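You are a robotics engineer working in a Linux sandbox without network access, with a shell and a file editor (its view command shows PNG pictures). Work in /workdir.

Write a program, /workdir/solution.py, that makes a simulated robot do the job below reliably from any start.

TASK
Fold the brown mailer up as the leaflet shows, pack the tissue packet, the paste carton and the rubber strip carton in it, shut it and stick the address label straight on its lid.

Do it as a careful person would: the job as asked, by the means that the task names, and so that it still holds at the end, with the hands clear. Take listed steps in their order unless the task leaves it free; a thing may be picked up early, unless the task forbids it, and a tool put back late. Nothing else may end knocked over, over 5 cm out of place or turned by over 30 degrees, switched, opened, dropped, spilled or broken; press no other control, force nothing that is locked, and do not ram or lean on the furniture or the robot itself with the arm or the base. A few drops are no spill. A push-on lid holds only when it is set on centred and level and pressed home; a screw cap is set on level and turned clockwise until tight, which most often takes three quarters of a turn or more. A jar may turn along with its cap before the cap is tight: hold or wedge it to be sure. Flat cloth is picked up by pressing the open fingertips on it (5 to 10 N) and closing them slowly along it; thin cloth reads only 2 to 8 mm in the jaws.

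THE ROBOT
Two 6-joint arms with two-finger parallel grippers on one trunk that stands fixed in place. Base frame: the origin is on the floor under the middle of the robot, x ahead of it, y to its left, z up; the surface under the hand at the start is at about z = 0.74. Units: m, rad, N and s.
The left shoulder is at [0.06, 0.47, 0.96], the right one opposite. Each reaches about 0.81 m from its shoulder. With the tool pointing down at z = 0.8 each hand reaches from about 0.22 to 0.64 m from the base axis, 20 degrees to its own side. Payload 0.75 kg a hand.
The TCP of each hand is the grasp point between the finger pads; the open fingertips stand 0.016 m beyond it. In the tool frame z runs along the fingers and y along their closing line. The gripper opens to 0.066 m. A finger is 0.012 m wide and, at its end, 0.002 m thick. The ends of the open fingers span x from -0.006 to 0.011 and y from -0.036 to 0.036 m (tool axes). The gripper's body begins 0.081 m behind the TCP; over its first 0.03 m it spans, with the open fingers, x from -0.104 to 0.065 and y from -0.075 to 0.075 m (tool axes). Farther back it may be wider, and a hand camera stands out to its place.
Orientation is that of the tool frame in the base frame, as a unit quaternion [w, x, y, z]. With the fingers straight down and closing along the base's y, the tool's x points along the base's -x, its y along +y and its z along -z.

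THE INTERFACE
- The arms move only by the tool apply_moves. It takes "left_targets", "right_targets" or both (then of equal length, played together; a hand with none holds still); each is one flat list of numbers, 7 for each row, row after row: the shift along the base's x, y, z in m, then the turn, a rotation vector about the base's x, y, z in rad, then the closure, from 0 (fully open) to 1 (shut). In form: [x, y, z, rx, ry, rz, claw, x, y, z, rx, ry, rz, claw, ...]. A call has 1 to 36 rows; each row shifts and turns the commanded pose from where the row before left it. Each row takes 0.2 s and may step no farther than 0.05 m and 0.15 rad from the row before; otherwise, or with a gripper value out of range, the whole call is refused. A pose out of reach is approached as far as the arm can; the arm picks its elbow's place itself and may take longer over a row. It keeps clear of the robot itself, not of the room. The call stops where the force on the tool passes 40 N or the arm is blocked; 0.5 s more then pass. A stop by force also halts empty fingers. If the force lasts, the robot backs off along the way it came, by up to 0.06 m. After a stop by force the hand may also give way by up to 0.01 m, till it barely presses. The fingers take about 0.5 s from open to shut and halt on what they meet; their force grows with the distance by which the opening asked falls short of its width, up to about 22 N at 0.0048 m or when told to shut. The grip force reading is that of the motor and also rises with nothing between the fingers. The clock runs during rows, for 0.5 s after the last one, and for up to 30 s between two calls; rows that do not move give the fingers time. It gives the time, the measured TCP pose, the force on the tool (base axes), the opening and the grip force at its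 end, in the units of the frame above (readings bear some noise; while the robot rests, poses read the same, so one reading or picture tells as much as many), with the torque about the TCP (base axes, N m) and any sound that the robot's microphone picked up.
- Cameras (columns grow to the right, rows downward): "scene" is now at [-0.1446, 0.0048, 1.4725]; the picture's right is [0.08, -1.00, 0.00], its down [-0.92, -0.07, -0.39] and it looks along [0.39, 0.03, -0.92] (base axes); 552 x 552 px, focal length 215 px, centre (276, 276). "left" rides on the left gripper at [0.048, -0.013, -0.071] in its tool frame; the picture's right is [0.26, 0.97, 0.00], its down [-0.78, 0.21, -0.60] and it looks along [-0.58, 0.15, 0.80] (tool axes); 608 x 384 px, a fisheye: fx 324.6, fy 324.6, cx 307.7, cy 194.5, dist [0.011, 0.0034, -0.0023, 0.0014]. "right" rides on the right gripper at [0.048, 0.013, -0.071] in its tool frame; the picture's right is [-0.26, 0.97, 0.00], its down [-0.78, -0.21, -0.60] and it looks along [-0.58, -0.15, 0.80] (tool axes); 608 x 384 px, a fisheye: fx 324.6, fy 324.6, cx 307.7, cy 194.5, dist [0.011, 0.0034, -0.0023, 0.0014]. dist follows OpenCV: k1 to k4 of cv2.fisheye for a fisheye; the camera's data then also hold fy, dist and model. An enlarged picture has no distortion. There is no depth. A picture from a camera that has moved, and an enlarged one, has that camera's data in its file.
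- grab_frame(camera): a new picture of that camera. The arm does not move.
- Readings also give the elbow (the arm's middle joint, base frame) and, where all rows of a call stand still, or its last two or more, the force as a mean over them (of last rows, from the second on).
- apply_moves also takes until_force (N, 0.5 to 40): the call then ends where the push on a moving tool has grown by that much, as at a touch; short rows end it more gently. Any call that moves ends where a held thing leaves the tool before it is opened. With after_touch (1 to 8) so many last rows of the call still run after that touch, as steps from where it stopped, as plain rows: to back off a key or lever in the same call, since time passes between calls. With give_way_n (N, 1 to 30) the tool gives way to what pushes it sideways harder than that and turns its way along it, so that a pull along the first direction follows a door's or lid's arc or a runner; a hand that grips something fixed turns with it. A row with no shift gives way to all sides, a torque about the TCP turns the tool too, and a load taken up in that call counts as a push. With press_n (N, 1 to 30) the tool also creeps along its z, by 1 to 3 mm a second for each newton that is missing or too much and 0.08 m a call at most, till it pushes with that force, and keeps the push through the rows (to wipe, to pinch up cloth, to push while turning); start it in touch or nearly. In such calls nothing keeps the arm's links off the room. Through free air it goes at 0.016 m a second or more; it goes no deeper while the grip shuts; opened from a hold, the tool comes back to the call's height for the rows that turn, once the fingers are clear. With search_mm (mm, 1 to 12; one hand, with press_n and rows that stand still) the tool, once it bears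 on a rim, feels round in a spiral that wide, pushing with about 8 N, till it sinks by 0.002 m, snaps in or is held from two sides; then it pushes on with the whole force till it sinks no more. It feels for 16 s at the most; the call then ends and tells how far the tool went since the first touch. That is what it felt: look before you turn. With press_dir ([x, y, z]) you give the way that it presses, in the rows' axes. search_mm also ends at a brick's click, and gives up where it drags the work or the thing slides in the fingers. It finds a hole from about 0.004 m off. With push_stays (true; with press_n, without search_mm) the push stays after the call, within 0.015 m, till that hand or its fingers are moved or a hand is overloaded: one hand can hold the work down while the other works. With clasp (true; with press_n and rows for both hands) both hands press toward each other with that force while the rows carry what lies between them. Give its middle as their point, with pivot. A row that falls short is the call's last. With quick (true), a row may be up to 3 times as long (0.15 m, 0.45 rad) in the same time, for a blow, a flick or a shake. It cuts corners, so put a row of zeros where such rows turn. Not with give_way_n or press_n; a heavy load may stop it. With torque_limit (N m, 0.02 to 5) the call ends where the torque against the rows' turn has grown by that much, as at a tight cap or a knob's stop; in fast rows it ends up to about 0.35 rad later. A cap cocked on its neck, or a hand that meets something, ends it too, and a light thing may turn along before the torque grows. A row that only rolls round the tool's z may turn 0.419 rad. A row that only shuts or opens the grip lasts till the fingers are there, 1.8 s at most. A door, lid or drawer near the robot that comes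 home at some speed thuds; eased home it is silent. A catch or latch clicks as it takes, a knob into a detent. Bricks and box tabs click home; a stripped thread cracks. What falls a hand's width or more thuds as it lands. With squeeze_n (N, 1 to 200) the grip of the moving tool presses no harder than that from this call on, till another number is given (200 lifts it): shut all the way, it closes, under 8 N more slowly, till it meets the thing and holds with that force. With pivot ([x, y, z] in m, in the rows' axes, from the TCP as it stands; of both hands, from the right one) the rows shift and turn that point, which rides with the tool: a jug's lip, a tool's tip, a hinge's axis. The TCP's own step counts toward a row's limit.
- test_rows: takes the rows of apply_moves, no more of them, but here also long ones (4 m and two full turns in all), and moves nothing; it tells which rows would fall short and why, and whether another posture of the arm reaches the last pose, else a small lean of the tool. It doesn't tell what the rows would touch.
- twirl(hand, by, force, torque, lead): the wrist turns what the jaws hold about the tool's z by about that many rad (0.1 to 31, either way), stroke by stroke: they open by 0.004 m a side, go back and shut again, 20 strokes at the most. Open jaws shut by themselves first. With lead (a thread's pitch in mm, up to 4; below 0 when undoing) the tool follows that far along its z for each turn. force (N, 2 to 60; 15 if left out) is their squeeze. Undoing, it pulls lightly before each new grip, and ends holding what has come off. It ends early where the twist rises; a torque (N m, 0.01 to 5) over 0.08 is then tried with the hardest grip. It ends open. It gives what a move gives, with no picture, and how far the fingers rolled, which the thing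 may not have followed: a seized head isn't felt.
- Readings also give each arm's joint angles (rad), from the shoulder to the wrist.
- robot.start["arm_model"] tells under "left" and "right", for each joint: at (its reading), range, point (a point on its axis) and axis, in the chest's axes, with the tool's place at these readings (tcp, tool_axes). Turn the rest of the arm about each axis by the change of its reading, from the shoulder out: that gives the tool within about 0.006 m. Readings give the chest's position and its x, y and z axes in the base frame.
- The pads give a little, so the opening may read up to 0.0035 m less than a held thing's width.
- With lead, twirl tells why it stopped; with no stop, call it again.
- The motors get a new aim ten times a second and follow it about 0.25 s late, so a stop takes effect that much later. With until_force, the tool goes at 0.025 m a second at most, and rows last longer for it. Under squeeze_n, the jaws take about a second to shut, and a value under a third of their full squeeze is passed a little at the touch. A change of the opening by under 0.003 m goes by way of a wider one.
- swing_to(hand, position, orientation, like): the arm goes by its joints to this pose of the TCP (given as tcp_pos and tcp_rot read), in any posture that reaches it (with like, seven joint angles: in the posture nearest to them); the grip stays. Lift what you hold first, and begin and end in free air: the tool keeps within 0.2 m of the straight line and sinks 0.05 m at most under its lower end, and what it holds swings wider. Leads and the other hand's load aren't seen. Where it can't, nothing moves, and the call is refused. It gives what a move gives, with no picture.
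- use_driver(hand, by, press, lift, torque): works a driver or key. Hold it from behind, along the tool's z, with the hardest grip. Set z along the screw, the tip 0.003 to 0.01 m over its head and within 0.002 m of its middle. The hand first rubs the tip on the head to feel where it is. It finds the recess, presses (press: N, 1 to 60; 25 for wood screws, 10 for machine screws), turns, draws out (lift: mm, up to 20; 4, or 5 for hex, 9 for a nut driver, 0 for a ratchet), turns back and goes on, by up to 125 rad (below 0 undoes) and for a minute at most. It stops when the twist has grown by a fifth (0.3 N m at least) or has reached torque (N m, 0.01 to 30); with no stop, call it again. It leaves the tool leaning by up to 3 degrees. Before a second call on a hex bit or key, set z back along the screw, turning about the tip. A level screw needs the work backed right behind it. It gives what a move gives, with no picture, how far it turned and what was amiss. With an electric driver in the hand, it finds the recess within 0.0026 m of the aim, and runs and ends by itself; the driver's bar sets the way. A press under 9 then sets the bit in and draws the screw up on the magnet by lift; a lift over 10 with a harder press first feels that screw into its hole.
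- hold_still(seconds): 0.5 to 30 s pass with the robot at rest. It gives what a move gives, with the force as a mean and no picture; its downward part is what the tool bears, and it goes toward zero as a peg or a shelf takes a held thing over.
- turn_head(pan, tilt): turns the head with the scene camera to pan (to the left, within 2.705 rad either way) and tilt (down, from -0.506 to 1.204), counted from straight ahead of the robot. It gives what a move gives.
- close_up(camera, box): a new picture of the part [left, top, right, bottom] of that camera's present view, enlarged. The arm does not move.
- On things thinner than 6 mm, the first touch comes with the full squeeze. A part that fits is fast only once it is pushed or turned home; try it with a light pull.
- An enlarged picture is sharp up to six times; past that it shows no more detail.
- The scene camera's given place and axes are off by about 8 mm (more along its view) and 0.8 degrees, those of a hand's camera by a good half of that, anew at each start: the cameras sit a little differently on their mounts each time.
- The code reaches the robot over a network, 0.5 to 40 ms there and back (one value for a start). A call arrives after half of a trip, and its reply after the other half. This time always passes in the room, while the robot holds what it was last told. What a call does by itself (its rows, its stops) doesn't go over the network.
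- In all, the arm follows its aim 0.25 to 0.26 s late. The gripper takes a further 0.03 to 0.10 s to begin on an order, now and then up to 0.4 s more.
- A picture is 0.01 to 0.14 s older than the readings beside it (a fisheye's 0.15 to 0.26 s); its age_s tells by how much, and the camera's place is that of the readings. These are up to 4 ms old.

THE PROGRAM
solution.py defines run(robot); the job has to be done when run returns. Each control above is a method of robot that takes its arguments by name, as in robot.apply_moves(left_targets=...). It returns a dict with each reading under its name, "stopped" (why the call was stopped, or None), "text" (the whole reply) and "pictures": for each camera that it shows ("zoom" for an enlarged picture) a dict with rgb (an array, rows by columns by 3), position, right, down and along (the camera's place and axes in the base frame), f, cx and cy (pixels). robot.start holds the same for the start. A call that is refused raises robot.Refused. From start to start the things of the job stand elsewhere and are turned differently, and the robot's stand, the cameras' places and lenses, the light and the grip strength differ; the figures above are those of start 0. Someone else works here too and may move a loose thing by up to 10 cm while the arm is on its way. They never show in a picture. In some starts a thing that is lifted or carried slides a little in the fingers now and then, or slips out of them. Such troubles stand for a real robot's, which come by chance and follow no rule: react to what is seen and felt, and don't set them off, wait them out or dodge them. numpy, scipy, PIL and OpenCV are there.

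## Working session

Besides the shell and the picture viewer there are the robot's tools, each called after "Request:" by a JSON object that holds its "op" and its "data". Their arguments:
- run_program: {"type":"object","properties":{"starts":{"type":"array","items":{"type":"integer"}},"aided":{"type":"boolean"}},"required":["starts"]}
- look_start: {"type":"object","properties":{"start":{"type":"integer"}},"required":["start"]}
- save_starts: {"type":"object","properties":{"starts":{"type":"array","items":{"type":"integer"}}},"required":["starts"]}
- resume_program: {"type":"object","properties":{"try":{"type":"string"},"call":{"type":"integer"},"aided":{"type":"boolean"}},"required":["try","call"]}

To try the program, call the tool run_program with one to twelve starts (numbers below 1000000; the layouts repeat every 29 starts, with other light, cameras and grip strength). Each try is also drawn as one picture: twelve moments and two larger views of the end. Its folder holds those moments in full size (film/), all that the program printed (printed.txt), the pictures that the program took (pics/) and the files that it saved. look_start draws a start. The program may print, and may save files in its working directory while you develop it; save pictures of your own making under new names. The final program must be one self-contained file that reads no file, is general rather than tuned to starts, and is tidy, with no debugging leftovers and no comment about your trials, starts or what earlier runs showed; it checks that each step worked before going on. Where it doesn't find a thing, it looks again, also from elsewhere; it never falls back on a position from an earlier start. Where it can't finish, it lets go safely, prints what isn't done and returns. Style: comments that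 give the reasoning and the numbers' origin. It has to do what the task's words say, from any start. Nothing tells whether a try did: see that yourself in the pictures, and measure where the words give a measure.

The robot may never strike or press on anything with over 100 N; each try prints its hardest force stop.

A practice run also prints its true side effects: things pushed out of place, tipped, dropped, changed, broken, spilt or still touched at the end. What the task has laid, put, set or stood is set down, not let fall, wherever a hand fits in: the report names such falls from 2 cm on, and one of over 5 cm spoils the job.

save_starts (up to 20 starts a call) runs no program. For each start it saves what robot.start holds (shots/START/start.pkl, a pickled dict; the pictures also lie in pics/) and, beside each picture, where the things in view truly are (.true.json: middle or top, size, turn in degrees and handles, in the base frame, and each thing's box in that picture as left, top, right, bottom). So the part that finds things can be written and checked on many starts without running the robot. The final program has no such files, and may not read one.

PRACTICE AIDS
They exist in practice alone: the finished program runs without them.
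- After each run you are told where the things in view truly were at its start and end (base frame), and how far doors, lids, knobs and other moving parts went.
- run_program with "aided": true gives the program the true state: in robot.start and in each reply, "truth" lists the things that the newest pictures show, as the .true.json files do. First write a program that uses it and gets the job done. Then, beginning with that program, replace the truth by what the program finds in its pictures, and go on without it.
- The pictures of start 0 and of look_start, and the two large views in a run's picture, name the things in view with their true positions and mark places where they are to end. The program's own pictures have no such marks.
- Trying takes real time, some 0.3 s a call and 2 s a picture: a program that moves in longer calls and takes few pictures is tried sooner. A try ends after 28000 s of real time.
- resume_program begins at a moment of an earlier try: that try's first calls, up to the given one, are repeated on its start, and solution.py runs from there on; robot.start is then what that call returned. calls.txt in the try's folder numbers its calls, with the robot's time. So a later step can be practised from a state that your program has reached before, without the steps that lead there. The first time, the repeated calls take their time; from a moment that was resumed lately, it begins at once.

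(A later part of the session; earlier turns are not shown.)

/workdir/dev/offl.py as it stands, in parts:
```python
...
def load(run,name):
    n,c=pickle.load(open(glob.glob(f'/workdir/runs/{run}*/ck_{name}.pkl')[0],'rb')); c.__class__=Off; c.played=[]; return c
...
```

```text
truly, at the end (base frame, m): brown mailer middle [0.348, 0.025, 0.75], turned -90.0 degrees; tissue packet middle [0.448, 0.307, 0.757], turned 0.0 degrees; brown mailer inside top [0.352, 0.025, 0.752], turned -90.0 degrees; paste carton middle [0.427, 0.388, 0.758], turned 147.0 degrees; rubber strip carton middle [0.322, 0.302, 0.757], turned 105.0 degrees; address label middle [0.42, -0.295, 0.824], turned -90.0 degrees; bare wing panel middle [0.389, -0.595, 0.753], turned 90.0 degrees; label feeder middle [0.481, -0.295, 0.786], turned -90.0 degrees; brown mailer left inner wall middle [0.348, 0.211, 0.75], turned to -0.0 degrees (shut 90.0, open 0.0); bare tail panel middle [0.39, -0.67, 0.753], turned -90.0 degrees; brown mailer left wall top middle [0.348, 0.18, 0.75], turned to -0.0 degrees (shut 90.0, open 0.0); brown mailer right inner wall middle [0.348, -0.161, 0.75], turned to -0.0 degrees (shut 90.0, open 0.0); ring weight middle [0.52, -0.61, 0.75], turned -90.0 degrees; brown mailer left outer wall middle [0.348, 0.148, 0.75], turned to -0.0 degrees (shut 90.0, open 0.0); brown mailer left front ear middle [0.273, 0.135, 0.75], turned to -0.0 degrees (shut 90.0, open 0.0); brown mailer right wall top middle [0.348, -0.13, 0.75], turned to -0.0 degrees (shut 90.0, open 0.0)
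truly, parts that move: brown mailer right outer wall turns from 90 (shut) to 0 (open) degrees: 0 at the start, 0 to 0 on the way, -0 at the end; brown mailer right wall top turns from 90 (shut) to 0 (open) degrees: -0 at the start, -0 to -0 on the way, -0 at the end; brown mailer right back ear turns from 90 (shut) to 0 (open) degrees: 0 at the start, 0 to 0 on the way, 0 at the end; brown mailer right front ear turns from 90 (shut) to 0 (open) degrees: -0 at the start, -0 to -0 on the way, -0 at the end; brown mailer right inner wall turns from 90 (shut) to 0 (open) degrees: -0 at the start, -0 to -0 on the way, -0 at the end; brown mailer back wall turns from 90 (shut) to 0 (open) degrees: -0 at the start, -0 to -0 on the way, -0 at the end; brown mailer front wall turns from 90 (shut) to 0 (open) degrees: 0 at the start, 0 to 0 on the way, 0 at the end; brown mailer right lid wing turns from 90 (shut) to 0 (open) degrees: 0 at the start, 0 to 0 on the way, 0 at the end
blank [344.1 25.2] [6, 6] [80, 80]
 L39  (344 25 -0)  
   off paste  [-177.1 480] -53
 L58  (344 25 -0)  
   off paste  [-177.3 480.2] -53
moving the goods out of the way: the paste carton isn't where it was
 L69  (344 25 -0)  
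   off paste  [-177.1 480.1] -53
moving the goods out of the way: the paste carton isn't where it was
 L80  (344 25 -0)  
   off paste  [-178.2 481.5] -53
moving the goods out of the way: the paste carton isn't where it was
 L91  (344 25 -0)  
   off paste  [-181.1 485.6] -52
moving the goods out of the way: the paste carton isn't where it was
 L103  (344 25 -0)  
   off paste  [-177.2 480] -53
moving the goods out of the way: the paste carton isn't where it was
 L114  (344 25 -0)  
   off paste  [-181.2 485.7] -52
moving the goods out of the way: the paste carton isn't where it was
 L128  (344 25 -0)  
   off paste  [-178.3 481.6] -53
Gave up: moving the goods out of the way didn't succeed. Not done: moving the goods out of the way; folding the back wall up; folding the front wall up; folding the left ears in; folding the right ears in; folding the first side wall; folding the second side wall; packing the goods; folding the lid's tuck and wings; shutting the lid; sticking the label on

start 34: the program ran to its end; ended at 1245 s after 459 calls; force stops 1, the hardest at 40 N; side effects: none; picture: runs/096_start34/film.png
truly, at the start (base frame, m): brown mailer middle [0.337, -0.053, 0.75], turned -90.0 degrees; tissue packet middle [0.355, 0.3, 0.757], turned -66.0 degrees; brown mailer inside top [0.341, -0.053, 0.752], turned -90.0 degrees; paste carton middle [0.332, 0.21, 0.758], turned 1.0 degrees; rubber strip carton middle [0.561, 0.298, 0.757], turned -103.0 degrees; address label middle [0.41, -0.373, 0.824], turned -90.0 degrees; brown mailer left inner wall middle [0.336, 0.133, 0.75], turned to -0.0 degrees (shut 90.0, open 0.0); brown mailer left wall top middle [0.336, 0.101, 0.75], turned to -0.0 degrees (shut 90.0, open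 0.0); brown mailer front wall middle [0.261, -0.054, 0.75], turned to 0.0 degrees (shut 90.0, open 0.0); brown mailer left outer wall middle [0.337, 0.069, 0.75], turned to 0.0 degrees (shut 90.0, open 0.0); brown mailer right front ear middle [0.262, -0.164, 0.75], turned to -0.0 degrees (shut 90.0, open 0.0); brown mailer left back ear middle [0.412, 0.057, 0.75], turned to 0.0 degrees (shut 90.0, open 0.0); brown mailer right outer wall middle [0.337, -0.176, 0.75], turned to 0.0 degrees (shut 90.0, open 0.0); brown mailer right wall top middle [0.337, -0.208, 0.75], turned to -0.0 degrees (shut 90.0, open 0.0); brown mailer left front ear middle [0.262, 0.057, 0.75], turned to -0.0 degrees (shut 90.0, open 0.0); brown mailer left lid wing middle [0.488, 0.05, 0.75], turned to 0.0 degrees (shut 90.0, open 0.0)
truly, at the end (base frame, m): brown mailer middle [0.36, 0.014, 0.75], turned -94.0 degrees; rubber strip carton middle [0.344, -0.031, 0.76], turned 88.0 degrees; address label middle [0.361, -0.006, 0.809], turned -93.0 degrees; label feeder middle [0.471, -0.373, 0.786], turned -90.0 degrees; bare wing panel middle [0.389, -0.695, 0.753], turned 90.0 degrees; brown mailer left wall top middle [0.366, 0.104, 0.809], turned to 85.1 degrees (shut 90.0, open 0.0); brown mailer left front ear middle [0.336, 0.106, 0.78], turned to 89.3 degrees (shut 90.0, open 0.0); brown mailer left outer wall middle [0.366, 0.107, 0.78], turned to 89.5 degrees (shut 90.0, open 0.0); brown mailer left inner wall middle [0.366, 0.1, 0.781], turned to 94.2 degrees (shut 90.0, open 0.0); brown mailer left lid wing middle [0.367, 0.094, 0.785], turned to 95.0 degrees (shut 90.0, open 0.0); brown mailer right wall top middle [0.355, -0.076, 0.809], turned to 85.3 degrees (shut 90.0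, open 0.0); brown mailer right front ear middle [0.325, -0.074, 0.78], turned to 89.3 degrees (shut 90.0, open 0.0); brown mailer right outer wall middle [0.355, -0.079, 0.78], turned to 89.5 degrees (shut 90.0, open 0.0); brown mailer right inner wall middle [0.355, -0.072, 0.781], turned to 93.9 degrees (shut 90.0, open 0.0); bare tail panel middle [0.39, -0.77, 0.753], turned -90.0 degrees; brown mailer right lid wing middle [0.357, -0.068, 0.785], turned to 91.2 degrees (shut 90.0, open 0.0)
truly, parts that move: brown mailer left inner wall turns from 90 (shut) to 0 (open) degrees: -0 at the start, -0 to 109.9 on the way, 94.2 at the end; brown mailer left wall top turns from 90 (shut) to 0 (open) degrees: -0 at the start, -0 to 86.4 on the way, 85.1 at the end; brown mailer front wall turns from 90 (shut) to 0 (open) degrees: 0 at the start, 0 to 143.1 on the way, 83.4 at the end; brown mailer left outer wall turns from 90 (shut) to 0 (open) degrees: 0 at the start, 0 to 90.5 on the way, 89.5 at the end; brown mailer right front ear turns from 90 (shut) to 0 (open) degrees: -0 at the start, -7.5 to 155.5 on the way, 89.3 at the end; brown mailer left back ear turns from 90 (shut) to 0 (open) degrees: 0 at the start, -9.9 to 157.7 on the way, 89.4 at the end; brown mailer right outer wall turns from 90 (shut) to 0 (open) degrees: 0 at the start, -0.3 to 90.5 on the way, 89.5 at the end; brown mailer right wall top turns from 90 (shut) to 0 (open) degrees: -0 at the start, -0 to 85.4 on the way, 85.3 at the end
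blank [340.1 -50.4] [8, 8] [80, 80]
 L39  (339 -50 0)  
 L64 rfe=7/-0 (339 -50 0)  
<aside 70> L93 rfe=8/-0 rw=14 (341 -50 0)  
 L115 B=46 Tk=-9/0 rw=11/19 (389 -45 -4)  
 L132 B=86 rfe=7/0 (387 -47 -4)  
<back 134> L157 F=87 B=73 lfe=-15 (395 -53 -2)  
<walls 159> L162  (394 -53 -2)  
 L173 F=91 lfe=91 (394 -52 -2)  
 L185 F=87 lfe=97 lbe=92 (395 -52 -3)  
 L194 F=95 lfe=97/82 (393 -48 -0)  
 L204 lfe=97/80 rfe=92 (395 -53 -1)  
 L215 F=87 B=77 lfe=79 rbe=86 (398 -51 -1)  
<ears 217> L234 F=91 lfe=90 lo=48 (395 -56 -1)  
 L239 B=65 (395 -55 -0)  
 L244 B=86 lfe=96 rw=-3 (394 -54 -0)  
 (click 250) L255 Tk=8/1 lo=89 rfe=96 (395 -52 -1)  
<left 257> L270 rfe=98/91 ro=48 (397 17 0)  
   STOP 276 row 1 (left hand): the force on the too [-2 5 19] [4 -2 3]
     in ['seat_tab', 'fold_side'] r[8 -89 22] w9 F[-2 -3 1]
 (click 278) L287 ro=89 (368 17 1)  
<right 289> L308  (368 17 1)  
 L329 F=85 (366 18 1)  
 L350  (365 17 1)  
   t[30.9 0.8]90/0 p[0.4 30.2]90/0 r[-13.8 -46.6]90/0
<packed 354> L371 Tk=54 lw=95 (367 16 2)  
 L385 rw=91 (369 20 -0)  
<flaps 387> L404 Lid=89 Tk=90 (363 18 -4)  
   F=84 B=91 lw=95 lp[2 57] box[1 0 0]
<shut 408>   white z94 [0.8 -18.1] -0.4
 L454  (362 17 -3)  
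   white z61 [1.4 -19.8] 0.1
   F=83 lw=95 rw=91 lp[1 57] box[1 -1 -1]
<label 459>The mailer is folded, packed, shut and labelled.

start 36: the program ran to its end; ended at 1202 s after 427 calls; force stops 0; side effects: none; picture: runs/096_start36/film.png
truly, at the start (base frame, m): brown mailer middle [0.282, -0.014, 0.75], turned -90.0 degrees; tissue packet middle [0.442, 0.23, 0.757], turned -15.0 degrees; brown mailer inside top [0.286, -0.014, 0.752], turned -90.0 degrees; paste carton middle [0.376, 0.364, 0.758], turned 138.0 degrees; rubber strip carton middle [0.34, 0.25, 0.757], turned 94.0 degrees; address label middle [0.353, -0.334, 0.824], turned -90.0 degrees; brown mailer back wall middle [0.359, -0.014, 0.75], turned to -0.0 degrees (shut 90.0, open 0.0); brown mailer right back ear middle [0.357, -0.125, 0.75], turned to 0.0 degrees (shut 90.0, open 0.0); packing board middle [0.354, -0.014, 0.744], turned -90.0 degrees; brown mailer right outer wall middle [0.282, -0.136, 0.75], turned to 0.0 degrees (shut 90.0, open 0.0); brown mailer lid middle [0.434, -0.015, 0.75], turned to -0.0 degrees (shut 90.0, open 0.0); brown mailer right lid wing middle [0.433, -0.118, 0.75], turned to 0.0 degrees (shut 90.0, open 0.0); brown mailer right wall top middle [0.281, -0.169, 0.75], turned to -0.0 degrees (shut 90.0, open 0.0); brown mailer front wall middle [0.206, -0.014, 0.75], turned to 0.0 degrees (shut 90.0, open 0.0); brown mailer right inner wall middle [0.281, -0.2, 0.75], turned to -0.0 degrees (shut 90.0, open 0.0); brown mailer right front ear middle [0.207, -0.124, 0.75], turned to -0.0 degrees (shut 90.0, open 0.0)
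truly, at the end (base frame, m): brown mailer middle [0.356, 0.014, 0.75], turned -92.0 degrees; rubber strip carton middle [0.338, -0.03, 0.76], turned -92.0 degrees; address label middle [0.358, -0.007, 0.809], turned -92.0 degrees; label feeder middle [0.414, -0.335, 0.786], turned -90.0 degrees; bare wing panel middle [0.339, -0.645, 0.753], turned 90.0 degrees; bare tail panel middle [0.34, -0.72, 0.753], turned -90.0 degrees; brown mailer left wall top middle [0.36, 0.104, 0.809], turned to 81.3 degrees (shut 90.0, open 0.0); brown mailer left front ear middle [0.331, 0.105, 0.779], turned to 89.4 degrees (shut 90.0, open 0.0); brown mailer left outer wall middle [0.36, 0.107, 0.78], turned to 89.6 degrees (shut 90.0, open 0.0); brown mailer left inner wall middle [0.36, 0.1, 0.781], turned to 97.9 degrees (shut 90.0, open 0.0); brown mailer left lid wing middle [0.361, 0.095, 0.785], turned to 91.7 degrees (shut 90.0, open 0.0); brown mailer right wall top middle [0.352, -0.076, 0.809], turned to 88.1 degrees (shut 90.0, open 0.0); brown mailer right front ear middle [0.324, -0.075, 0.779], turned to 89.4 degrees (shut 90.0, open 0.0); brown mailer right outer wall middle [0.352, -0.08, 0.78], turned to 89.5 degrees (shut 90.0, open 0.0); brown mailer right inner wall middle [0.352, -0.073, 0.781], turned to 91.2 degrees (shut 90.0, open 0.0); ring weight middle [0.47, -0.725, 0.75], turned -90.0 degrees
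truly, parts that move: brown mailer back wall turns from 90 (shut) to 0 (open) degrees: -0 at the start, -0 to 145.6 on the way, 91.3 at the end; brown mailer right back ear turns from 90 (shut) to 0 (open) degrees: 0 at the start, -21.4 to 148.4 on the way, 89.4 at the end; brown mailer right outer wall turns from 90 (shut) to 0 (open) degrees: 0 at the start, -0.8 to 90.5 on the way, 89.5 at the end; brown mailer lid turns from 90 (shut) to 0 (open) degrees: -0 at the start, -4.3 to 91.6 on the way, 91.6 at the end; brown mailer right lid wing turns from 90 (shut) to 0 (open) degrees: 0 at the start, -2.4 to 172 on the way, 93.9 at the end; brown mailer right wall top turns from 90 (shut) to 0 (open) degrees: -0 at the start, -0 to 88.1 on the way, 88.1 at the end; brown mailer front wall turns from 90 (shut) to 0 (open) degrees: 0 at the start, 0 to 145.6 on the way, 86.5 at the end; brown mailer right inner wall turns from 90 (shut) to 0 (open) degrees: -0 at the start, -0 to 109.5 on the way, 91.2 at the end
blank [285.1 -13.6] [8, 7] [80, 80]
 L39 F=10/-1 rfe=7/-0 (284 -14 -0)  
 L55 F=10/-1 rfe=9/-0 (284 -14 -0)  
 L72 F=6/-1 rfe=11/-0 (284 -14 -0)  
<aside 78> L99 F=6/-1 rfe=12/-0 rw=13 (285 -13 -0)  
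 L118 B=45 rw=18 (392 -3 -7)  
 L132 B=85 rw=12 (388 -4 -6)  
<back 134> L155 F=88 B=74 rfe=-12 (391 -4 -5)  
<walls 157> L164  (393 -15 -4)  
 L175 lfe=92 (394 -20 -5)  
 L187 lbe=92 (397 -20 -6)  
 L193 F=94 (389 -15 -3)  
 L202 rfe=91 (390 -17 -4)  
 L214 F=87 B=78 lfe=98 rbe=87 (392 -17 -4)  
<ears 216> L227 lo=48 (397 -16 -0)  
 L233 B=86 (397 -15 -0)  
 (click 239) L244 lo=89 rw=-3 (398 -14 -0)  
<left 246> L259 rfe=98 ro=48 (396 16 0)  
   STOP 264 row 31 (right hand): the held thing lef
     in ['roll_side', 'fold_side'] r[6 -90 20] w16 F[5 9 -2]
 (click 268) L275 ro=89 (368 16 -0)  
<right 277> L293 F=91 (368 16 -0)  
 L313  (362 17 1)  
 L329  (362 17 1)  
   t[32 0.7]90/0 p[3.3 29]89/0 r[-13.4 -44.8]90/0
<packed 333> L350 Tk=52 lw=92 (364 16 2)  
 L364 rw=93 (362 18 1)  
<flaps 366> L379 F=87 Lid=89 Tk=90 (358 16 -2)  
   F=87 B=91 lw=92 lp[2 57] box[1 0 0]
<shut 383>   white z94 [1.6 -16.6] -1.5
 L422  (358 13 -3)  
   white z61 [3 -20] -0.0
   F=87 lw=92 lp[2 57] box[1 1 1]
<label 427>The mailer is folded, packed, shut and labelled.

start 37: the program ran to its end; ended at 1182 s after 430 calls; force stops 0; side effects: none; picture: runs/096_start37/film.png
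truly, at the start (base frame, m): brown mailer middle [0.386, 0.007, 0.75], turned -90.0 degrees; tissue packet middle [0.566, 0.284, 0.757], turned 43.0 degrees; brown mailer inside top [0.39, 0.007, 0.752], turned -90.0 degrees; paste carton middle [0.361, 0.39, 0.758], turned -48.0 degrees; rubber strip carton middle [0.32, 0.261, 0.757], turned 66.0 degrees; address label middle [0.46, -0.312, 0.824], turned -90.0 degrees; brown mailer left inner wall middle [0.385, 0.193, 0.75], turned to -0.0 degrees (shut 90.0, open 0.0); brown mailer left wall top middle [0.385, 0.162, 0.75], turned to -0.0 degrees (shut 90.0, open 0.0); brown mailer left outer wall middle [0.385, 0.13, 0.75], turned to 0.0 degrees (shut 90.0, open 0.0); brown mailer right front ear middle [0.312, -0.104, 0.75], turned to -0.0 degrees (shut 90.0, open 0.0); brown mailer right outer wall middle [0.387, -0.115, 0.75], turned to 0.0 degrees (shut 90.0, open 0.0); brown mailer left back ear middle [0.46, 0.118, 0.75], turned to 0.0 degrees (shut 90.0, open 0.0); brown mailer right wall top middle [0.387, -0.148, 0.75], turned to -0.0 degrees (shut 90.0, open 0.0); brown mailer right inner wall middle [0.387, -0.179, 0.75], turned to -0.0 degrees (shut 90.0, open 0.0); brown mailer front wall middle [0.31, 0.007, 0.75], turned to 0.0 degrees (shut 90.0, open 0.0); brown mailer right back ear middle [0.461, -0.103, 0.75], turned to 0.0 degrees (shut 90.0, open 0.0)
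truly, at the end (base frame, m): brown mailer middle [0.357, 0.014, 0.75], turned -92.0 degrees; rubber strip carton middle [0.339, -0.03, 0.76], turned 89.0 degrees; address label middle [0.361, -0.007, 0.808], turned -91.0 degrees; bare wing panel middle [0.44, -0.595, 0.753], turned 90.0 degrees; label feeder middle [0.521, -0.312, 0.786], turned -90.0 degrees; bare tail panel middle [0.44, -0.67, 0.753], turned -90.0 degrees; brown mailer left wall top middle [0.359, 0.105, 0.809], turned to 81.2 degrees (shut 90.0, open 0.0); brown mailer left front ear middle [0.33, 0.105, 0.779], turned to 89.4 degrees (shut 90.0, open 0.0); brown mailer left outer wall middle [0.359, 0.108, 0.78], turned to 89.6 degrees (shut 90.0, open 0.0); brown mailer right wall top middle [0.354, -0.076, 0.809], turned to 87.2 degrees (shut 90.0, open 0.0); brown mailer left inner wall middle [0.359, 0.101, 0.781], turned to 98.0 degrees (shut 90.0, open 0.0); brown mailer left lid wing middle [0.36, 0.095, 0.785], turned to 94.7 degrees (shut 90.0, open 0.0); brown mailer right front ear middle [0.325, -0.075, 0.779], turned to 89.4 degrees (shut 90.0, open 0.0); brown mailer right outer wall middle [0.354, -0.079, 0.78], turned to 89.5 degrees (shut 90.0, open 0.0); brown mailer right inner wall middle [0.354, -0.072, 0.781], turned to 92.1 degrees (shut 90.0, open 0.0); ring weight middle [0.57, -0.61, 0.75], turned -90.0 degrees
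truly, parts that move: brown mailer left inner wall turns from 90 (shut) to 0 (open) degrees: -0 at the start, -0 to 111.8 on the way, 98 at the end; brown mailer left wall top turns from 90 (shut) to 0 (open) degrees: -0 at the start, -0 to 81.7 on the way, 81.2 at the end; brown mailer left outer wall turns from 90 (shut) to 0 (open) degrees: 0 at the start, 0 to 90.5 on the way, 89.6 at the end; brown mailer right front ear turns from 90 (shut) to 0 (open) degrees: -0 at the start, -19.7 to 156.6 on the way, 89.4 at the end; brown mailer right outer wall turns from 90 (shut) to 0 (open) degrees: 0 at the start, 0 to 90.5 on the way, 89.5 at the end; brown mailer left back ear turns from 90 (shut) to 0 (open) degrees: 0 at the start, -8.8 to 158.6 on the way, 89.4 at the end; brown mailer right wall top turns from 90 (shut) to 0 (open) degrees: -0 at the start, -0 to 87.2 on the way, 87.2 at the end; brown mailer right inner wall turns from 90 (shut) to 0 (open) degrees: -0 at the start, -0 to 108.4 on the way, 92.1 at the end
blank [391.8 2.2] [6, 5] [80, 80]
 L39  (392 2 -0)  
 L59  (391 2 -0)  
 L79  (391 2 -0)  
<aside 85> L106  (392 3 -0)  
 L129 B=85 rw=15 (390 1 0)  
<back 131> L155 F=90 B=74 lfe=-31 rfe=-21 (397 -6 2)  
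<walls 157> L162  (397 -6 1)  
 L173 lfe=93 (397 -7 1)  
 L184 B=69 lbe=93 (397 -7 1)  
 L189  (397 -7 1)  
 L200 rfe=93 (397 -7 1)  
 L212 B=77 lfe=97 rbe=90 (399 -5 2)  
<ears 214> L226 lo=47 (396 0 -0)  
 L232 B=86 rw=-3 (396 2 -0)  
 (click 238) L243 lo=89 rfe=97 (397 2 -1)  
<left 245> L258 ro=47 (398 17 0)  
 (click 264) L271 ro=89 (366 12 -0)  
<right 273> L290  (366 12 -0)  
 L312  (365 12 -0)  
 L331  (365 12 -0)  
   t[30.4 -1.2]90/0 p[-1.7 29.8]91/0 r[-16.6 -46.2]91/0
<packed 335> L350 Tk=52 lw=95 (367 10 1)  
 L364 rw=92 (366 12 -0)  
<flaps 366> L379 B=90 Lid=89 Tk=90 (362 10 -3)  
   F=87 B=91 lw=95 lp[2 57] box[0 0 1]
<shut 383>   off addres [-3.3 0.2] -3
   white z94 [-0.7 -15.5] -1.8
 L425  (362 10 -2)  
   white z61 [4.4 -21.3] 0.2
   F=83 lw=95 lp[1 57] box[1 0 0]
<label 430>The mailer is folded, packed, shut and labelled.

start 46: the program ran to its end; ended at 1289 s after 463 calls; force stops 0; side effects: none; picture: runs/096_start46/film.png
truly, at the start (base frame, m): brown mailer middle [0.289, -0.071, 0.75], turned -90.0 degrees; tissue packet middle [0.496, 0.247, 0.757], turned -124.0 degrees; brown mailer inside top [0.293, -0.071, 0.752], turned -90.0 degrees; paste carton middle [0.34, 0.324, 0.758], turned -169.0 degrees; rubber strip carton middle [0.286, 0.207, 0.757], turned -138.0 degrees; address label middle [0.363, -0.391, 0.824], turned -90.0 degrees; brown mailer right back ear middle [0.365, -0.181, 0.75], turned to 0.0 degrees (shut 90.0, open 0.0); brown mailer back wall middle [0.366, -0.071, 0.75], turned to -0.0 degrees (shut 90.0, open 0.0); brown mailer right outer wall middle [0.29, -0.194, 0.75], turned to 0.0 degrees (shut 90.0, open 0.0); packing board middle [0.361, -0.071, 0.744], turned -90.0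 degrees; brown mailer right wall top middle [0.29, -0.226, 0.75], turned to -0.0 degrees (shut 90.0, open 0.0); brown mailer right lid wing middle [0.441, -0.173, 0.75], turned to 0.0 degrees (shut 90.0, open 0.0); brown mailer lid middle [0.44, -0.07, 0.75], turned to -0.0 degrees (shut 90.0, open 0.0); brown mailer right front ear middle [0.215, -0.182, 0.75], turned to -0.0 degrees (shut 90.0, open 0.0); brown mailer front wall middle [0.213, -0.072, 0.75], turned to 0.0 degrees (shut 90.0, open 0.0); brown mailer right inner wall middle [0.29, -0.257, 0.75], turned to -0.0 degrees (shut 90.0, open 0.0)
truly, at the end (base frame, m): brown mailer middle [0.374, 0.008, 0.75], turned -90.0 degrees; tissue packet middle [0.405, 0.007, 0.76], turned 90.0 degrees; rubber strip carton middle [0.359, -0.038, 0.76], turned 90.0 degrees; address label middle [0.38, -0.014, 0.808], turned -89.0 degrees; label feeder middle [0.424, -0.39, 0.786], turned -90.0 degrees; bare wing panel middle [0.339, -0.695, 0.753], turned 90.0 degrees; brown mailer left wall top middle [0.375, 0.098, 0.809], turned to 81.2 degrees (shut 90.0, open 0.0); brown mailer left front ear middle [0.345, 0.098, 0.78], turned to 89.4 degrees (shut 90.0, open 0.0); brown mailer left outer wall middle [0.375, 0.101, 0.78], turned to 89.6 degrees (shut 90.0, open 0.0); brown mailer right wall top middle [0.374, -0.082, 0.809], turned to 85.3 degrees (shut 90.0, open 0.0); brown mailer left inner wall middle [0.375, 0.094, 0.781], turned to 98.0 degrees (shut 90.0, open 0.0); brown mailer left lid wing middle [0.376, 0.088, 0.785], turned to 94.6 degrees (shut 90.0, open 0.0); brown mailer right front ear middle [0.345, -0.082, 0.78], turned to 89.4 degrees (shut 90.0, open 0.0); bare tail panel middle [0.34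, -0.77, 0.753], turned -90.0 degrees; brown mailer right outer wall middle [0.374, -0.086, 0.78], turned to 89.5 degrees (shut 90.0, open 0.0); brown mailer right inner wall middle [0.374, -0.079, 0.781], turned to 94.0 degrees (shut 90.0, open 0.0)
truly, parts that move: brown mailer right back ear turns from 90 (shut) to 0 (open) degrees: 0 at the start, -19.9 to 154.1 on the way, 89.4 at the end; brown mailer back wall turns from 90 (shut) to 0 (open) degrees: -0 at the start, -0 to 145 on the way, 91.3 at the end; brown mailer right outer wall turns from 90 (shut) to 0 (open) degrees: 0 at the start, 0 to 90.5 on the way, 89.5 at the end; brown mailer right wall top turns from 90 (shut) to 0 (open) degrees: -0 at the start, -0 to 85.3 on the way, 85.3 at the end; brown mailer right lid wing turns from 90 (shut) to 0 (open) degrees: 0 at the start, -2.4 to 161.3 on the way, 94.7 at the end; brown mailer lid turns from 90 (shut) to 0 (open) degrees: -0 at the start, -1.6 to 91.7 on the way, 91.6 at the end; brown mailer right front ear turns from 90 (shut) to 0 (open) degrees: -0 at the start, -16.9 to 156.6 on the way, 89.4 at the end; brown mailer front wall turns from 90 (shut) to 0 (open) degrees: 0 at the start, 0 to 148.5 on the way, 85.1 at the end
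blank [291.6 -69.9] [8, 8] [80, 80]
 L39 F=8/-1 rfe=10/-0 (291 -69 1)  
moving the goods out of the way: it isn't in the fingers
 L54 F=8/-1 rfe=11/-0 (291 -69 1)  
<aside 60> L81 F=6/-1 rfe=11/-0 rw=15 (291 -69 1)  
 L102 B=46 rw=11/18 (392 -66 -2)  
 L117 B=86 rfe=7/0 (390 -67 -1)  
<back 119> L140 F=89 B=74 lfe=-32 rfe=-17 (397 -73 -1) d[-0.9 2.6]1.4 
<walls 142> L146  (397 -73 -0)  
 L156 lfe=89 (396 -74 -1) d[-1.4 2.3]1.5 
 L167 B=66 lbe=91 (396 -74 -1)  
 L171 lbe=96 (396 -74 -1)  
 L180 rfe=92 (396 -74 -1)  
 L193 B=77 rfe=98 rbe=91 (398 -73 0)  
<ears 195> L207 lfe=97 lo=46 (394 -74 0)  
 L214 B=65 (394 -72 0)  
 L220 B=86 (394 -71 0)  
 (click 228) L233 lo=89 rw=-3 (396 -71 -1) d[-0.9 1.8]1.5 
<left 235> L249 ro=48 (395 16 -0) d[-2.2 2.2]0.9 
 (click 256) L265 ro=89 (368 12 -0)  
<right 267>   UNSETTLED 283 l at[-8.1 0 92.9] e0[6 -0.2 -1.6] e[1.8 -3.5 4.5]
packing the goods: a hand met something on its way
 L290  (368 12 -0)  
 L312  (370 12 -0) d[-3 1.2]0.7 
 L333  (368 12 -0)  
 L352  (368 12 -0)  
   t[33.5 -3.1]89/0 p[1.2 28.6]89/0 r[-13.2 -46.5]88/0
<packed 356> L372 Tk=56 lw=95 (371 11 2) d[-3.1 1.6]1.5 
 L387 rw=95 (373 11 2) d[-2.7 1.9]1.5 
<flaps 389> L405 Lid=89 Tk=90 (374 11 1) d[-3 2]0.6 
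   F=85 B=91 lw=95 lp[2 57] box[3 -2 -1]
<shut 409>   off addres [-5 1.7] -1
   white z94 [-1.1 -13.3] -1.2
 L458  (374 10 1)  
   off addres [-2.7 2.2] 1
   white z61 [5.1 -21.3] 0.9
   F=87 lw=95 lp[3 57] box[2 -1 -1]
<label 463>The mailer is folded, packed, shut and labelled.

start 27: the program ran to its end; ended at 1168 s after 421 calls; force stops 0; side effects: none; picture: runs/096_start27/film.png
truly, at the start (base frame, m): brown mailer middle [0.389, 0.076, 0.75], turned -90.0 degrees; tissue packet middle [0.604, 0.388, 0.757], turned 16.0 degrees; brown mailer inside top [0.393, 0.076, 0.752], turned -90.0 degrees; paste carton middle [0.347, 0.349, 0.758], turned 10.0 degrees; rubber strip carton middle [0.355, 0.432, 0.757], turned 22.0 degrees; address label middle [0.464, -0.243, 0.824], turned -90.0 degrees; brown mailer right front ear middle [0.315, -0.035, 0.75], turned to -0.0 degrees (shut 90.0, open 0.0); brown mailer right outer wall middle [0.39, -0.046, 0.75], turned to 0.0 degrees (shut 90.0, open 0.0); brown mailer right wall top middle [0.391, -0.079, 0.75], turned to -0.0 degrees (shut 90.0, open 0.0); brown mailer right inner wall middle [0.391, -0.11, 0.75], turned to -0.0 degrees (shut 90.0, open 0.0); brown mailer right back ear middle [0.465, -0.034, 0.75], turned to 0.0 degrees (shut 90.0, open 0.0); brown mailer front wall middle [0.313, 0.076, 0.75], turned to 0.0 degrees (shut 90.0, open 0.0); brown mailer left inner wall middle [0.388, 0.263, 0.75], turned to -0.0 degrees (shut 90.0, open 0.0); brown mailer back wall middle [0.466, 0.077, 0.75], turned to -0.0 degrees (shut 90.0, open 0.0); packing board middle [0.461, 0.077, 0.744], turned -90.0 degrees; brown mailer left wall top middle [0.388, 0.231, 0.75],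 turned to -0.0 degrees (shut 90.0, open 0.0)
truly, at the end (base frame, m): brown mailer middle [0.367, 0.02, 0.75], turned -93.0 degrees; rubber strip carton middle [0.352, -0.024, 0.76], turned 88.0 degrees; address label middle [0.371, -0.002, 0.808], turned -92.0 degrees; bare wing panel middle [0.439, -0.545, 0.753], turned 90.0 degrees; bare tail panel middle [0.44, -0.62, 0.753], turned -90.0 degrees; label feeder middle [0.525, -0.243, 0.786], turned -90.0 degrees; brown mailer left wall top middle [0.371, 0.11, 0.809], turned to 81.8 degrees (shut 90.0, open 0.0); brown mailer left front ear middle [0.342, 0.111, 0.779], turned to 89.4 degrees (shut 90.0, open 0.0); bare wing panel middle [0.439, -0.7, 0.753], turned -90.0 degrees; brown mailer left outer wall middle [0.371, 0.113, 0.78], turned to 89.6 degrees (shut 90.0, open 0.0); brown mailer left inner wall middle [0.371, 0.106, 0.781], turned to 97.4 degrees (shut 90.0, open 0.0); ring weight middle [0.57, -0.56, 0.75], turned -90.0 degrees; brown mailer left lid wing middle [0.372, 0.1, 0.785], turned to 95.2 degrees (shut 90.0, open 0.0); brown mailer right wall top middle [0.363, -0.07, 0.809], turned to 88.5 degrees (shut 90.0, open 0.0); brown mailer right front ear middle [0.334, -0.069, 0.779], turned to 89.4 degrees (shut 90.0, open 0.0); brown mailer right outer wall middle [0.363, -0.074, 0.78], turned to 89.5 degrees (shut 90.0, open 0.0)
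truly, parts that move: brown mailer right front ear turns from 90 (shut) to 0 (open) degrees: -0 at the start, -36.9 to 154.1 on the way, 89.4 at the end; brown mailer right outer wall turns from 90 (shut) to 0 (open) degrees: 0 at the start, 0 to 90.5 on the way, 89.5 at the end; brown mailer right wall top turns from 90 (shut) to 0 (open) degrees: -0 at the start, -0 to 89 on the way, 88.5 at the end; brown mailer right inner wall turns from 90 (shut) to 0 (open) degrees: -0 at the start, -0 to 108.7 on the way, 90.8 at the end; brown mailer right back ear turns from 90 (shut) to 0 (open) degrees: 0 at the start, -8.8 to 158.6 on the way, 89.4 at the end; brown mailer front wall turns from 90 (shut) to 0 (open) degrees: 0 at the start, 0 to 145.3 on the way, 85.7 at the end; brown mailer left inner wall turns from 90 (shut) to 0 (open) degrees: -0 at the start, -0 to 108.7 on the way, 97.4 at the end; brown mailer back wall turns from 90 (shut) to 0 (open) degrees: -0 at the start, -0 to 145.7 on the way, 91.3 at the end
blank [398.2 72.5] [8, 8] [80, 80]
 L39  (398 72 0)  
 L55  (398 72 0)  
<aside 61> L83  (398 71 0)  
 L104 B=85 lw=14 (397 71 0)  
<back 106> L128 F=88 B=74 rfe=-20 (407 76 -3)  
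<walls 130> L136  (395 71 -1)  
 L147 lfe=92 (397 69 -3)  
 L159 lbe=83 lw=19 (398 70 -4)  
 L166 F=94 (389 75 -3)  
 L177 rfe=92 (391 72 -3)  
 L190 F=88 B=69 rbe=95 (392 71 -4)  
<ears 192> L206 lw=13 ro=47 (395 75 -0)  
 L211  (395 74 0)  
 L217 B=86 lbe=90/83 lw=-3 rfe=96 (395 74 -0)  
   STOP 221 row 32 (right hand): the held thing lef
     in ['roll_side', 'fold_side'] r[8 -86 23] w12 F[5 10 -1]
 (click 225) L230 lbe=83 ro=89 (395 75 0)  
<left 232> L244 lo=48 ro=96/89 (396 71 0)  
 (click 251) L259 lo=89 ro=89 (369 17 -1)  
<right 261> L282  (372 18 -1)  
 L301  (371 18 -1)  
 L318  (371 18 -1)  
   t[30.9 1.5]90/0 p[1.2 28.8]91/0 r[-14.1 -44.5]89/0
<packed 322> L340 Tk=51 lw=96 (376 17 1)  
 L354 rw=94 (376 18 -0)  
<flaps 356> L369 B=90 Lid=89 Tk=89 (374 17 -3)  
   F=84 B=92 lw=95 lp[2 57] box[1 -1 0]
<shut 373>   off addres [-3 -0.5] -2
   white z94 [1.1 -14.9] -2.1
 L416  (375 17 -3)  
   white z61 [4.4 -21.9] 0.6
   F=84 lw=95 lp[2 57] box[1 0 0]
<label 421>The mailer is folded, packed, shut and labelled.

start 28: the program ran to its end; ended at 1210 s after 432 calls; force stops 0; side effects: none; picture: runs/096_start28/film.png
truly, at the start (base frame, m): brown mailer middle [0.336, 0.067, 0.75], turned -91.0 degrees; tissue packet middle [0.54, 0.387, 0.757], turned -78.0 degrees; brown mailer inside top [0.34, 0.067, 0.752], turned -91.0 degrees; paste carton middle [0.324, 0.354, 0.758], turned -11.0 degrees; rubber strip carton middle [0.467, 0.293, 0.757], turned -129.0 degrees; address label middle [0.404, -0.254, 0.824], turned -91.0 degrees; brown mailer right outer wall middle [0.334, -0.055, 0.75], turned to 0.0 degrees (shut 90.0, open 0.0); brown mailer right back ear middle [0.409, -0.044, 0.75], turned to 0.0 degrees (shut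 90.0, open 0.0); brown mailer right wall top middle [0.334, -0.087, 0.75], turned to -0.0 degrees (shut 90.0, open 0.0); brown mailer back wall middle [0.413, 0.066, 0.75], turned to -0.0 degrees (shut 90.0, open 0.0); brown mailer right front ear middle [0.26, -0.042, 0.75], turned to -0.0 degrees (shut 90.0, open 0.0); packing board middle [0.408, 0.066, 0.744], turned -91.0 degrees; brown mailer front wall middle [0.26, 0.068, 0.75], turned to 0.0 degrees (shut 90.0, open 0.0); brown mailer right inner wall middle [0.333, -0.119, 0.75], turned to -0.0 degrees (shut 90.0, open 0.0); brown mailer right lid wing middle [0.486, -0.038, 0.75], turned to 0.0 degrees (shut 90.0, open 0.0); brown mailer lid middle [0.488, 0.065, 0.75], turned to -0.0 degrees (shut 90.0, open 0.0)
truly, at the end (base frame, m): brown mailer middle [0.358, 0.009, 0.75], turned -93.0 degrees; rubber strip carton middle [0.341, -0.036, 0.76], turned 88.0 degrees; address label middle [0.363, -0.011, 0.809], turned -93.0 degrees; bare wing panel middle [0.389, -0.545, 0.753], turned 90.0 degrees; bare tail panel middle [0.39, -0.62, 0.753], turned -90.0 degrees; label feeder middle [0.465, -0.254, 0.786], turned -91.0 degrees; ring weight middle [0.52, -0.56, 0.75], turned -90.0 degrees; bare wing panel middle [0.389, -0.7, 0.753], turned -90.0 degrees; brown mailer left wall top middle [0.362, 0.1, 0.809], turned to 81.8 degrees (shut 90.0, open 0.0); ring weight middle [0.52, -0.625, 0.75], turned -90.0 degrees; brown mailer left front ear middle [0.334, 0.101, 0.779], turned to 89.4 degrees (shut 90.0, open 0.0); brown mailer left outer wall middle [0.362, 0.103, 0.78], turned to 89.6 degrees (shut 90.0, open 0.0); brown mailer right wall top middle [0.354, -0.081, 0.809], turned to 86.4 degrees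 (shut 90.0, open 0.0); brown mailer left inner wall middle [0.362, 0.096, 0.781], turned to 97.4 degrees (shut 90.0, open 0.0); brown mailer left lid wing middle [0.363, 0.09, 0.785], turned to 93.5 degrees (shut 90.0, open 0.0); ring weight middle [0.585, -0.56, 0.75], turned -90.0 degrees
truly, parts that move: brown mailer right outer wall turns from 90 (shut) to 0 (open) degrees: 0 at the start, 0 to 90.5 on the way, 89.5 at the end; brown mailer right back ear turns from 90 (shut) to 0 (open) degrees: 0 at the start, -7.8 to 148.5 on the way, 89.4 at the end; brown mailer right wall top turns from 90 (shut) to 0 (open) degrees: -0 at the start, -0 to 86.4 on the way, 86.4 at the end; brown mailer back wall turns from 90 (shut) to 0 (open) degrees: -0 at the start, -0 to 145 on the way, 91.3 at the end; brown mailer right front ear turns from 90 (shut) to 0 (open) degrees: -0 at the start, -42.1 to 156.4 on the way, 89.4 at the end; brown mailer front wall turns from 90 (shut) to 0 (open) degrees: 0 at the start, 0 to 143.7 on the way, 88.2 at the end; brown mailer right inner wall turns from 90 (shut) to 0 (open) degrees: -0 at the start, -0 to 111.4 on the way, 92.9 at the end; brown mailer right lid wing turns from 90 (shut) to 0 (open) degrees: 0 at the start, -1.5 to 161.2 on the way, 94.8 at the end
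blank [338.4 68.4] [8, 8] [80, 80]
 L39  (338 68 -0)  
 L57  (338 68 -0)  
<aside 63> L84 lfe=7/-0 lw=14 (339 68 -1)  
 L104 B=46 lw=11/18 (388 65 2)  
 L119 B=85 (381 66 1)  
<back 121> L141 F=86 B=74 rfe=-23 (389 74 -0)  
<walls 143> L147 F=91 (388 74 -0)  
 L157 lfe=92 (388 74 -0)  
 L168 F=86 lbe=86 (390 73 -1)  
 L173 F=90 (390 74 -1)  
 L184 rfe=93 (390 74 -1)  
 L197 F=86 rbe=87 (392 75 -0)  
<ears 199> L212 F=90 ro=47 (397 73 0)  
 L217 B=65 (397 72 0)  
 L223 B=85 lw=-3 (396 71 0)  
 (click 230) L235 ro=89 (398 72 1)  
<left 237> L249 lo=48 (395 66 -0)  
 (click 255) L263 lo=89 (368 16 1)  
<right 265> L284  (370 16 1)  
 L304  (367 17 1)  
 L321  (367 17 1)  
   t[29.7 -1.3]90/0 p[0.4 27.4]91/0 r[-14.5 -46.2]90/0
<packed 325> L343 Tk=52 lw=94 (368 15 3)  
 L359 rw=95 (370 16 3)  
<flaps 361> L377 B=91 Lid=89 Tk=89 (360 12 -3)  
   F=89 box[0 0 0]
<shut 381>   off addres [-3 0.1] -2
   white z94 [-2.1 -16.3] -2.6
 L427  (360 10 -2)  
   white z61 [4.6 -19.9] -0.5
   F=88 lw=94 lp[1 57] box[0 0 -1]
<label 432>The mailer is folded, packed, shut and labelled.

start 0: the program ran to its end; ended at 1356 s after 493 calls; force stops 1, the hardest at 40 N; side effects: none; picture: runs/096_start0/film.png
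truly, at the start (base frame, m): brown mailer middle [0.244, 0.014, 0.75], turned -90.0 degrees; tissue packet middle [0.465, 0.354, 0.757], turned -59.0 degrees; brown mailer inside top [0.248, 0.014, 0.752], turned -90.0 degrees; paste carton middle [0.433, 0.242, 0.758], turned 9.0 degrees; rubber strip carton middle [0.368, 0.419, 0.757], turned 106.0 degrees; address label middle [0.314, -0.306, 0.824], turned -90.0 degrees; brown mailer back wall middle [0.32, 0.014, 0.75], turned to -0.0 degrees (shut 90.0, open 0.0); brown mailer right back ear middle [0.318, -0.097, 0.75], turned to 0.0 degrees (shut 90.0, open 0.0); brown mailer right lid wing middle [0.394, -0.09, 0.75], turned to 0.0 degrees (shut 90.0, open 0.0); brown mailer lid middle [0.395, 0.013, 0.75], turned to -0.0 degrees (shut 90.0, open 0.0); packing board middle [0.316, 0.014, 0.744], turned -90.0 degrees; brown mailer right outer wall middle [0.243, -0.108, 0.75], turned to 0.0 degrees (shut 90.0, open 0.0); brown mailer tuck flap middle [0.466, 0.013, 0.75], turned to -0.0 degrees (shut 90.0, open 0.0); brown mailer right wall top middle [0.243, -0.141, 0.75], turned to -0.0 degrees (shut 90.0, open 0.0); brown mailer left lid wing middle [0.396, 0.116, 0.75], turned to 0.0 degrees (shut 90.0, open 0.0); brown mailer left back ear middle [0.319, 0.124, 0.75], turned to 0.0 degrees (shut 90.0, open 0.0)
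truly, at the end (base frame, m): brown mailer middle [0.374, 0.017, 0.75], turned -88.0 degrees; rubber strip carton middle [0.354, -0.028, 0.76], turned -88.0 degrees; address label middle [0.379, -0.004, 0.808], turned -89.0 degrees; label feeder middle [0.375, -0.307, 0.786], turned -90.0 degrees; bare wing panel middle [0.289, -0.595, 0.753], turned 90.0 degrees; ring weight middle [0.42, -0.61, 0.75], turned -90.0 degrees; bare tail panel middle [0.29, -0.67, 0.753], turned -90.0 degrees; ring weight middle [0.485, -0.61, 0.75], turned -90.0 degrees; ring weight middle [0.42, -0.675, 0.75], turned -90.0 degrees; brown mailer left wall top middle [0.37, 0.107, 0.809], turned to 81.1 degrees (shut 90.0, open 0.0); brown mailer left front ear middle [0.34, 0.106, 0.78], turned to 89.4 degrees (shut 90.0, open 0.0); bare wing panel middle [0.289, -0.75, 0.753], turned -90.0 degrees; brown mailer left outer wall middle [0.37, 0.11, 0.78], turned to 89.6 degrees (shut 90.0, open 0.0); brown mailer left inner wall middle [0.37, 0.103, 0.781], turned to 98.1 degrees (shut 90.0, open 0.0); brown mailer left lid wing middle [0.372, 0.097, 0.785], turned to 95.7 degrees (shut 90.0, open 0.0); brown mailer right wall top middle [0.377, -0.073, 0.809], turned to 86.5 degrees (shut 90.0, open 0.0)
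truly, parts that move: brown mailer back wall turns from 90 (shut) to 0 (open) degrees: -0 at the start, -0 to 144 on the way, 91.3 at the end; brown mailer right back ear turns from 90 (shut) to 0 (open) degrees: 0 at the start, -5.7 to 150.2 on the way, 89.4 at the end; brown mailer right lid wing turns from 90 (shut) to 0 (open) degrees: 0 at the start, -1.6 to 160.5 on the way, 94.3 at the end; brown mailer lid turns from 90 (shut) to 0 (open) degrees: -0 at the start, -1.5 to 91.6 on the way, 91.6 at the end; brown mailer right outer wall turns from 90 (shut) to 0 (open) degrees: 0 at the start, 0 to 90.4 on the way, 89.5 at the end; brown mailer tuck flap turns from 90 (shut) to 0 (open) degrees: -0 at the start, -0 to 104.1 on the way, 87.8 at the end; brown mailer right wall top turns from 90 (shut) to 0 (open) degrees: -0 at the start, -0 to 86.5 on the way, 86.5 at the end; brown mailer left lid wing turns from 90 (shut) to 0 (open) degrees: 0 at the start, -3.6 to 162.7 on the way, 95.7 at the end
blank [244.3 17] [8, 7] [80, 80]
 L39  (243 17 0)  
 L59  (243 17 0)  
<aside 65> L86 lw=16 (244 17 0)  
 L105 B=46 lw=25 (389 18 4)  
 L122 B=83 lw=17 (383 19 4)  
<back 124> L147 F=88 B=71 (385 19 3) d[-3.7 1.9]0.8 
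<walls 149> L157 F=96 (390 15 1)  
 L168 lfe=93 (391 18 2)  
 L180 F=88 B=82 lbe=15 (382 19 8)  
 L188 F=95 (386 18 5)  
 L199 F=88 B=67 lbe=83 lw=29 (388 21 6)  
 L209 F=95 (392 20 3) d[-1.4 3]0.9 
 L219 rfe=91 (394 18 3)  
 L231 F=88 lw=23 rbe=88 (396 18 5)  
<ears 233> L248 rfe=97/90 ro=48 (393 47 0)  q0.62
 L254 F=92 B=62 rfe=98/90 (392 46 0)  q0.58
 L260 B=85 lw=-5 rfe=97/90 (392 45 -0) d[-2.4 1.9]0.9 q0.68
   STOP 267 row 14 (right hand): the force on the t [0 1 6] [-4 -12 4]
 (click 267)     in ['seat_tab', 'fold_side'] r[13 -89 20] w12 F[-13 -31 20]
folding the first side wall: stopped in row 14 (right hand): the force on the tool passed its limit at 40 N
 L274 lfe=83 ro=88 (395 51 0)  q0.66
<left 276>    END CLEARANCE 276 right -0.011
folding the second side wall: no clear way for the right hand
 L278  (395 51 0)  
 L293 lfe=93 lo=50 (396 16 -0) d[-2.4 2.6]0.7 q0.63
 L298 B=89 lbe=87 (395 16 0) d[-2.5 2.5]1.2 q0.60
 (click 305) L312 lo=89 (368 17 -0)  
<right 314> L338  (369 16 1)  
 L362 F=84 (365 18 2)  q0.62
 L383  (364 18 2)  q0.60
   t[31 -2]88/0 p[2.8 26.8]89/0 r[-18.2 -45.6]89/0
<packed 387> L404 F=88 Tk=48 lw=98 (371 20 4)  q0.63
 L419 rw=94 (372 21 3)  q0.63
<flaps 421> L436 Lid=90 Tk=90 (372 22 3)  
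   F=83 box[1 -2 -1]
<shut 440>   white z94 [1.9 -16.4] -1.9
 L488  (373 22 3)  
   white z61 [4.1 -21.1] -1.2
   F=82 lw=96 lp[2 57] box[1 -2 -1]
<label 493>The mailer is folded, packed, shut and labelled.
```

```bash
cd /workdir; python - <<'E'
import pickle,glob,cv2,numpy as np
f=sorted(glob.glob('/workdir/runs/096_start32/d_*_goods.pkl')); print(f[:3])
L=pickle.load(open(f[0],'rb')); im=cv2.imdecode(L['view']['png'],1); print(im.shape,L['goods'],L['blank'])
cv2.imwrite('/tmp/g32.png',im[...,::-1])
E
```

```text
['/workdir/runs/096_start32/d_044_goods.pkl', '/workdir/runs/096_start32/d_063_goods.pkl', '/workdir/runs/096_start32/d_074_goods.pkl']
(552, 552, 3) {'tissue packet': (np.float64(0.448974233669944), np.float64(0.2623111577227369), np.float64(0.059305832871421056)), 'paste carton': (np.float64(0.31020151429473947), np.float64(-0.11082402893017819), np.float64(-1.4980242402326283)), 'rubber strip carton': (np.float64(0.31867623958456426), np.float64(0.3016384959809922), np.float64(-1.3362834081973092))} (np.float64(0.34408892366665506), np.float64(0.02520596789694319), np.float64(-0.0020367889978372376))
```

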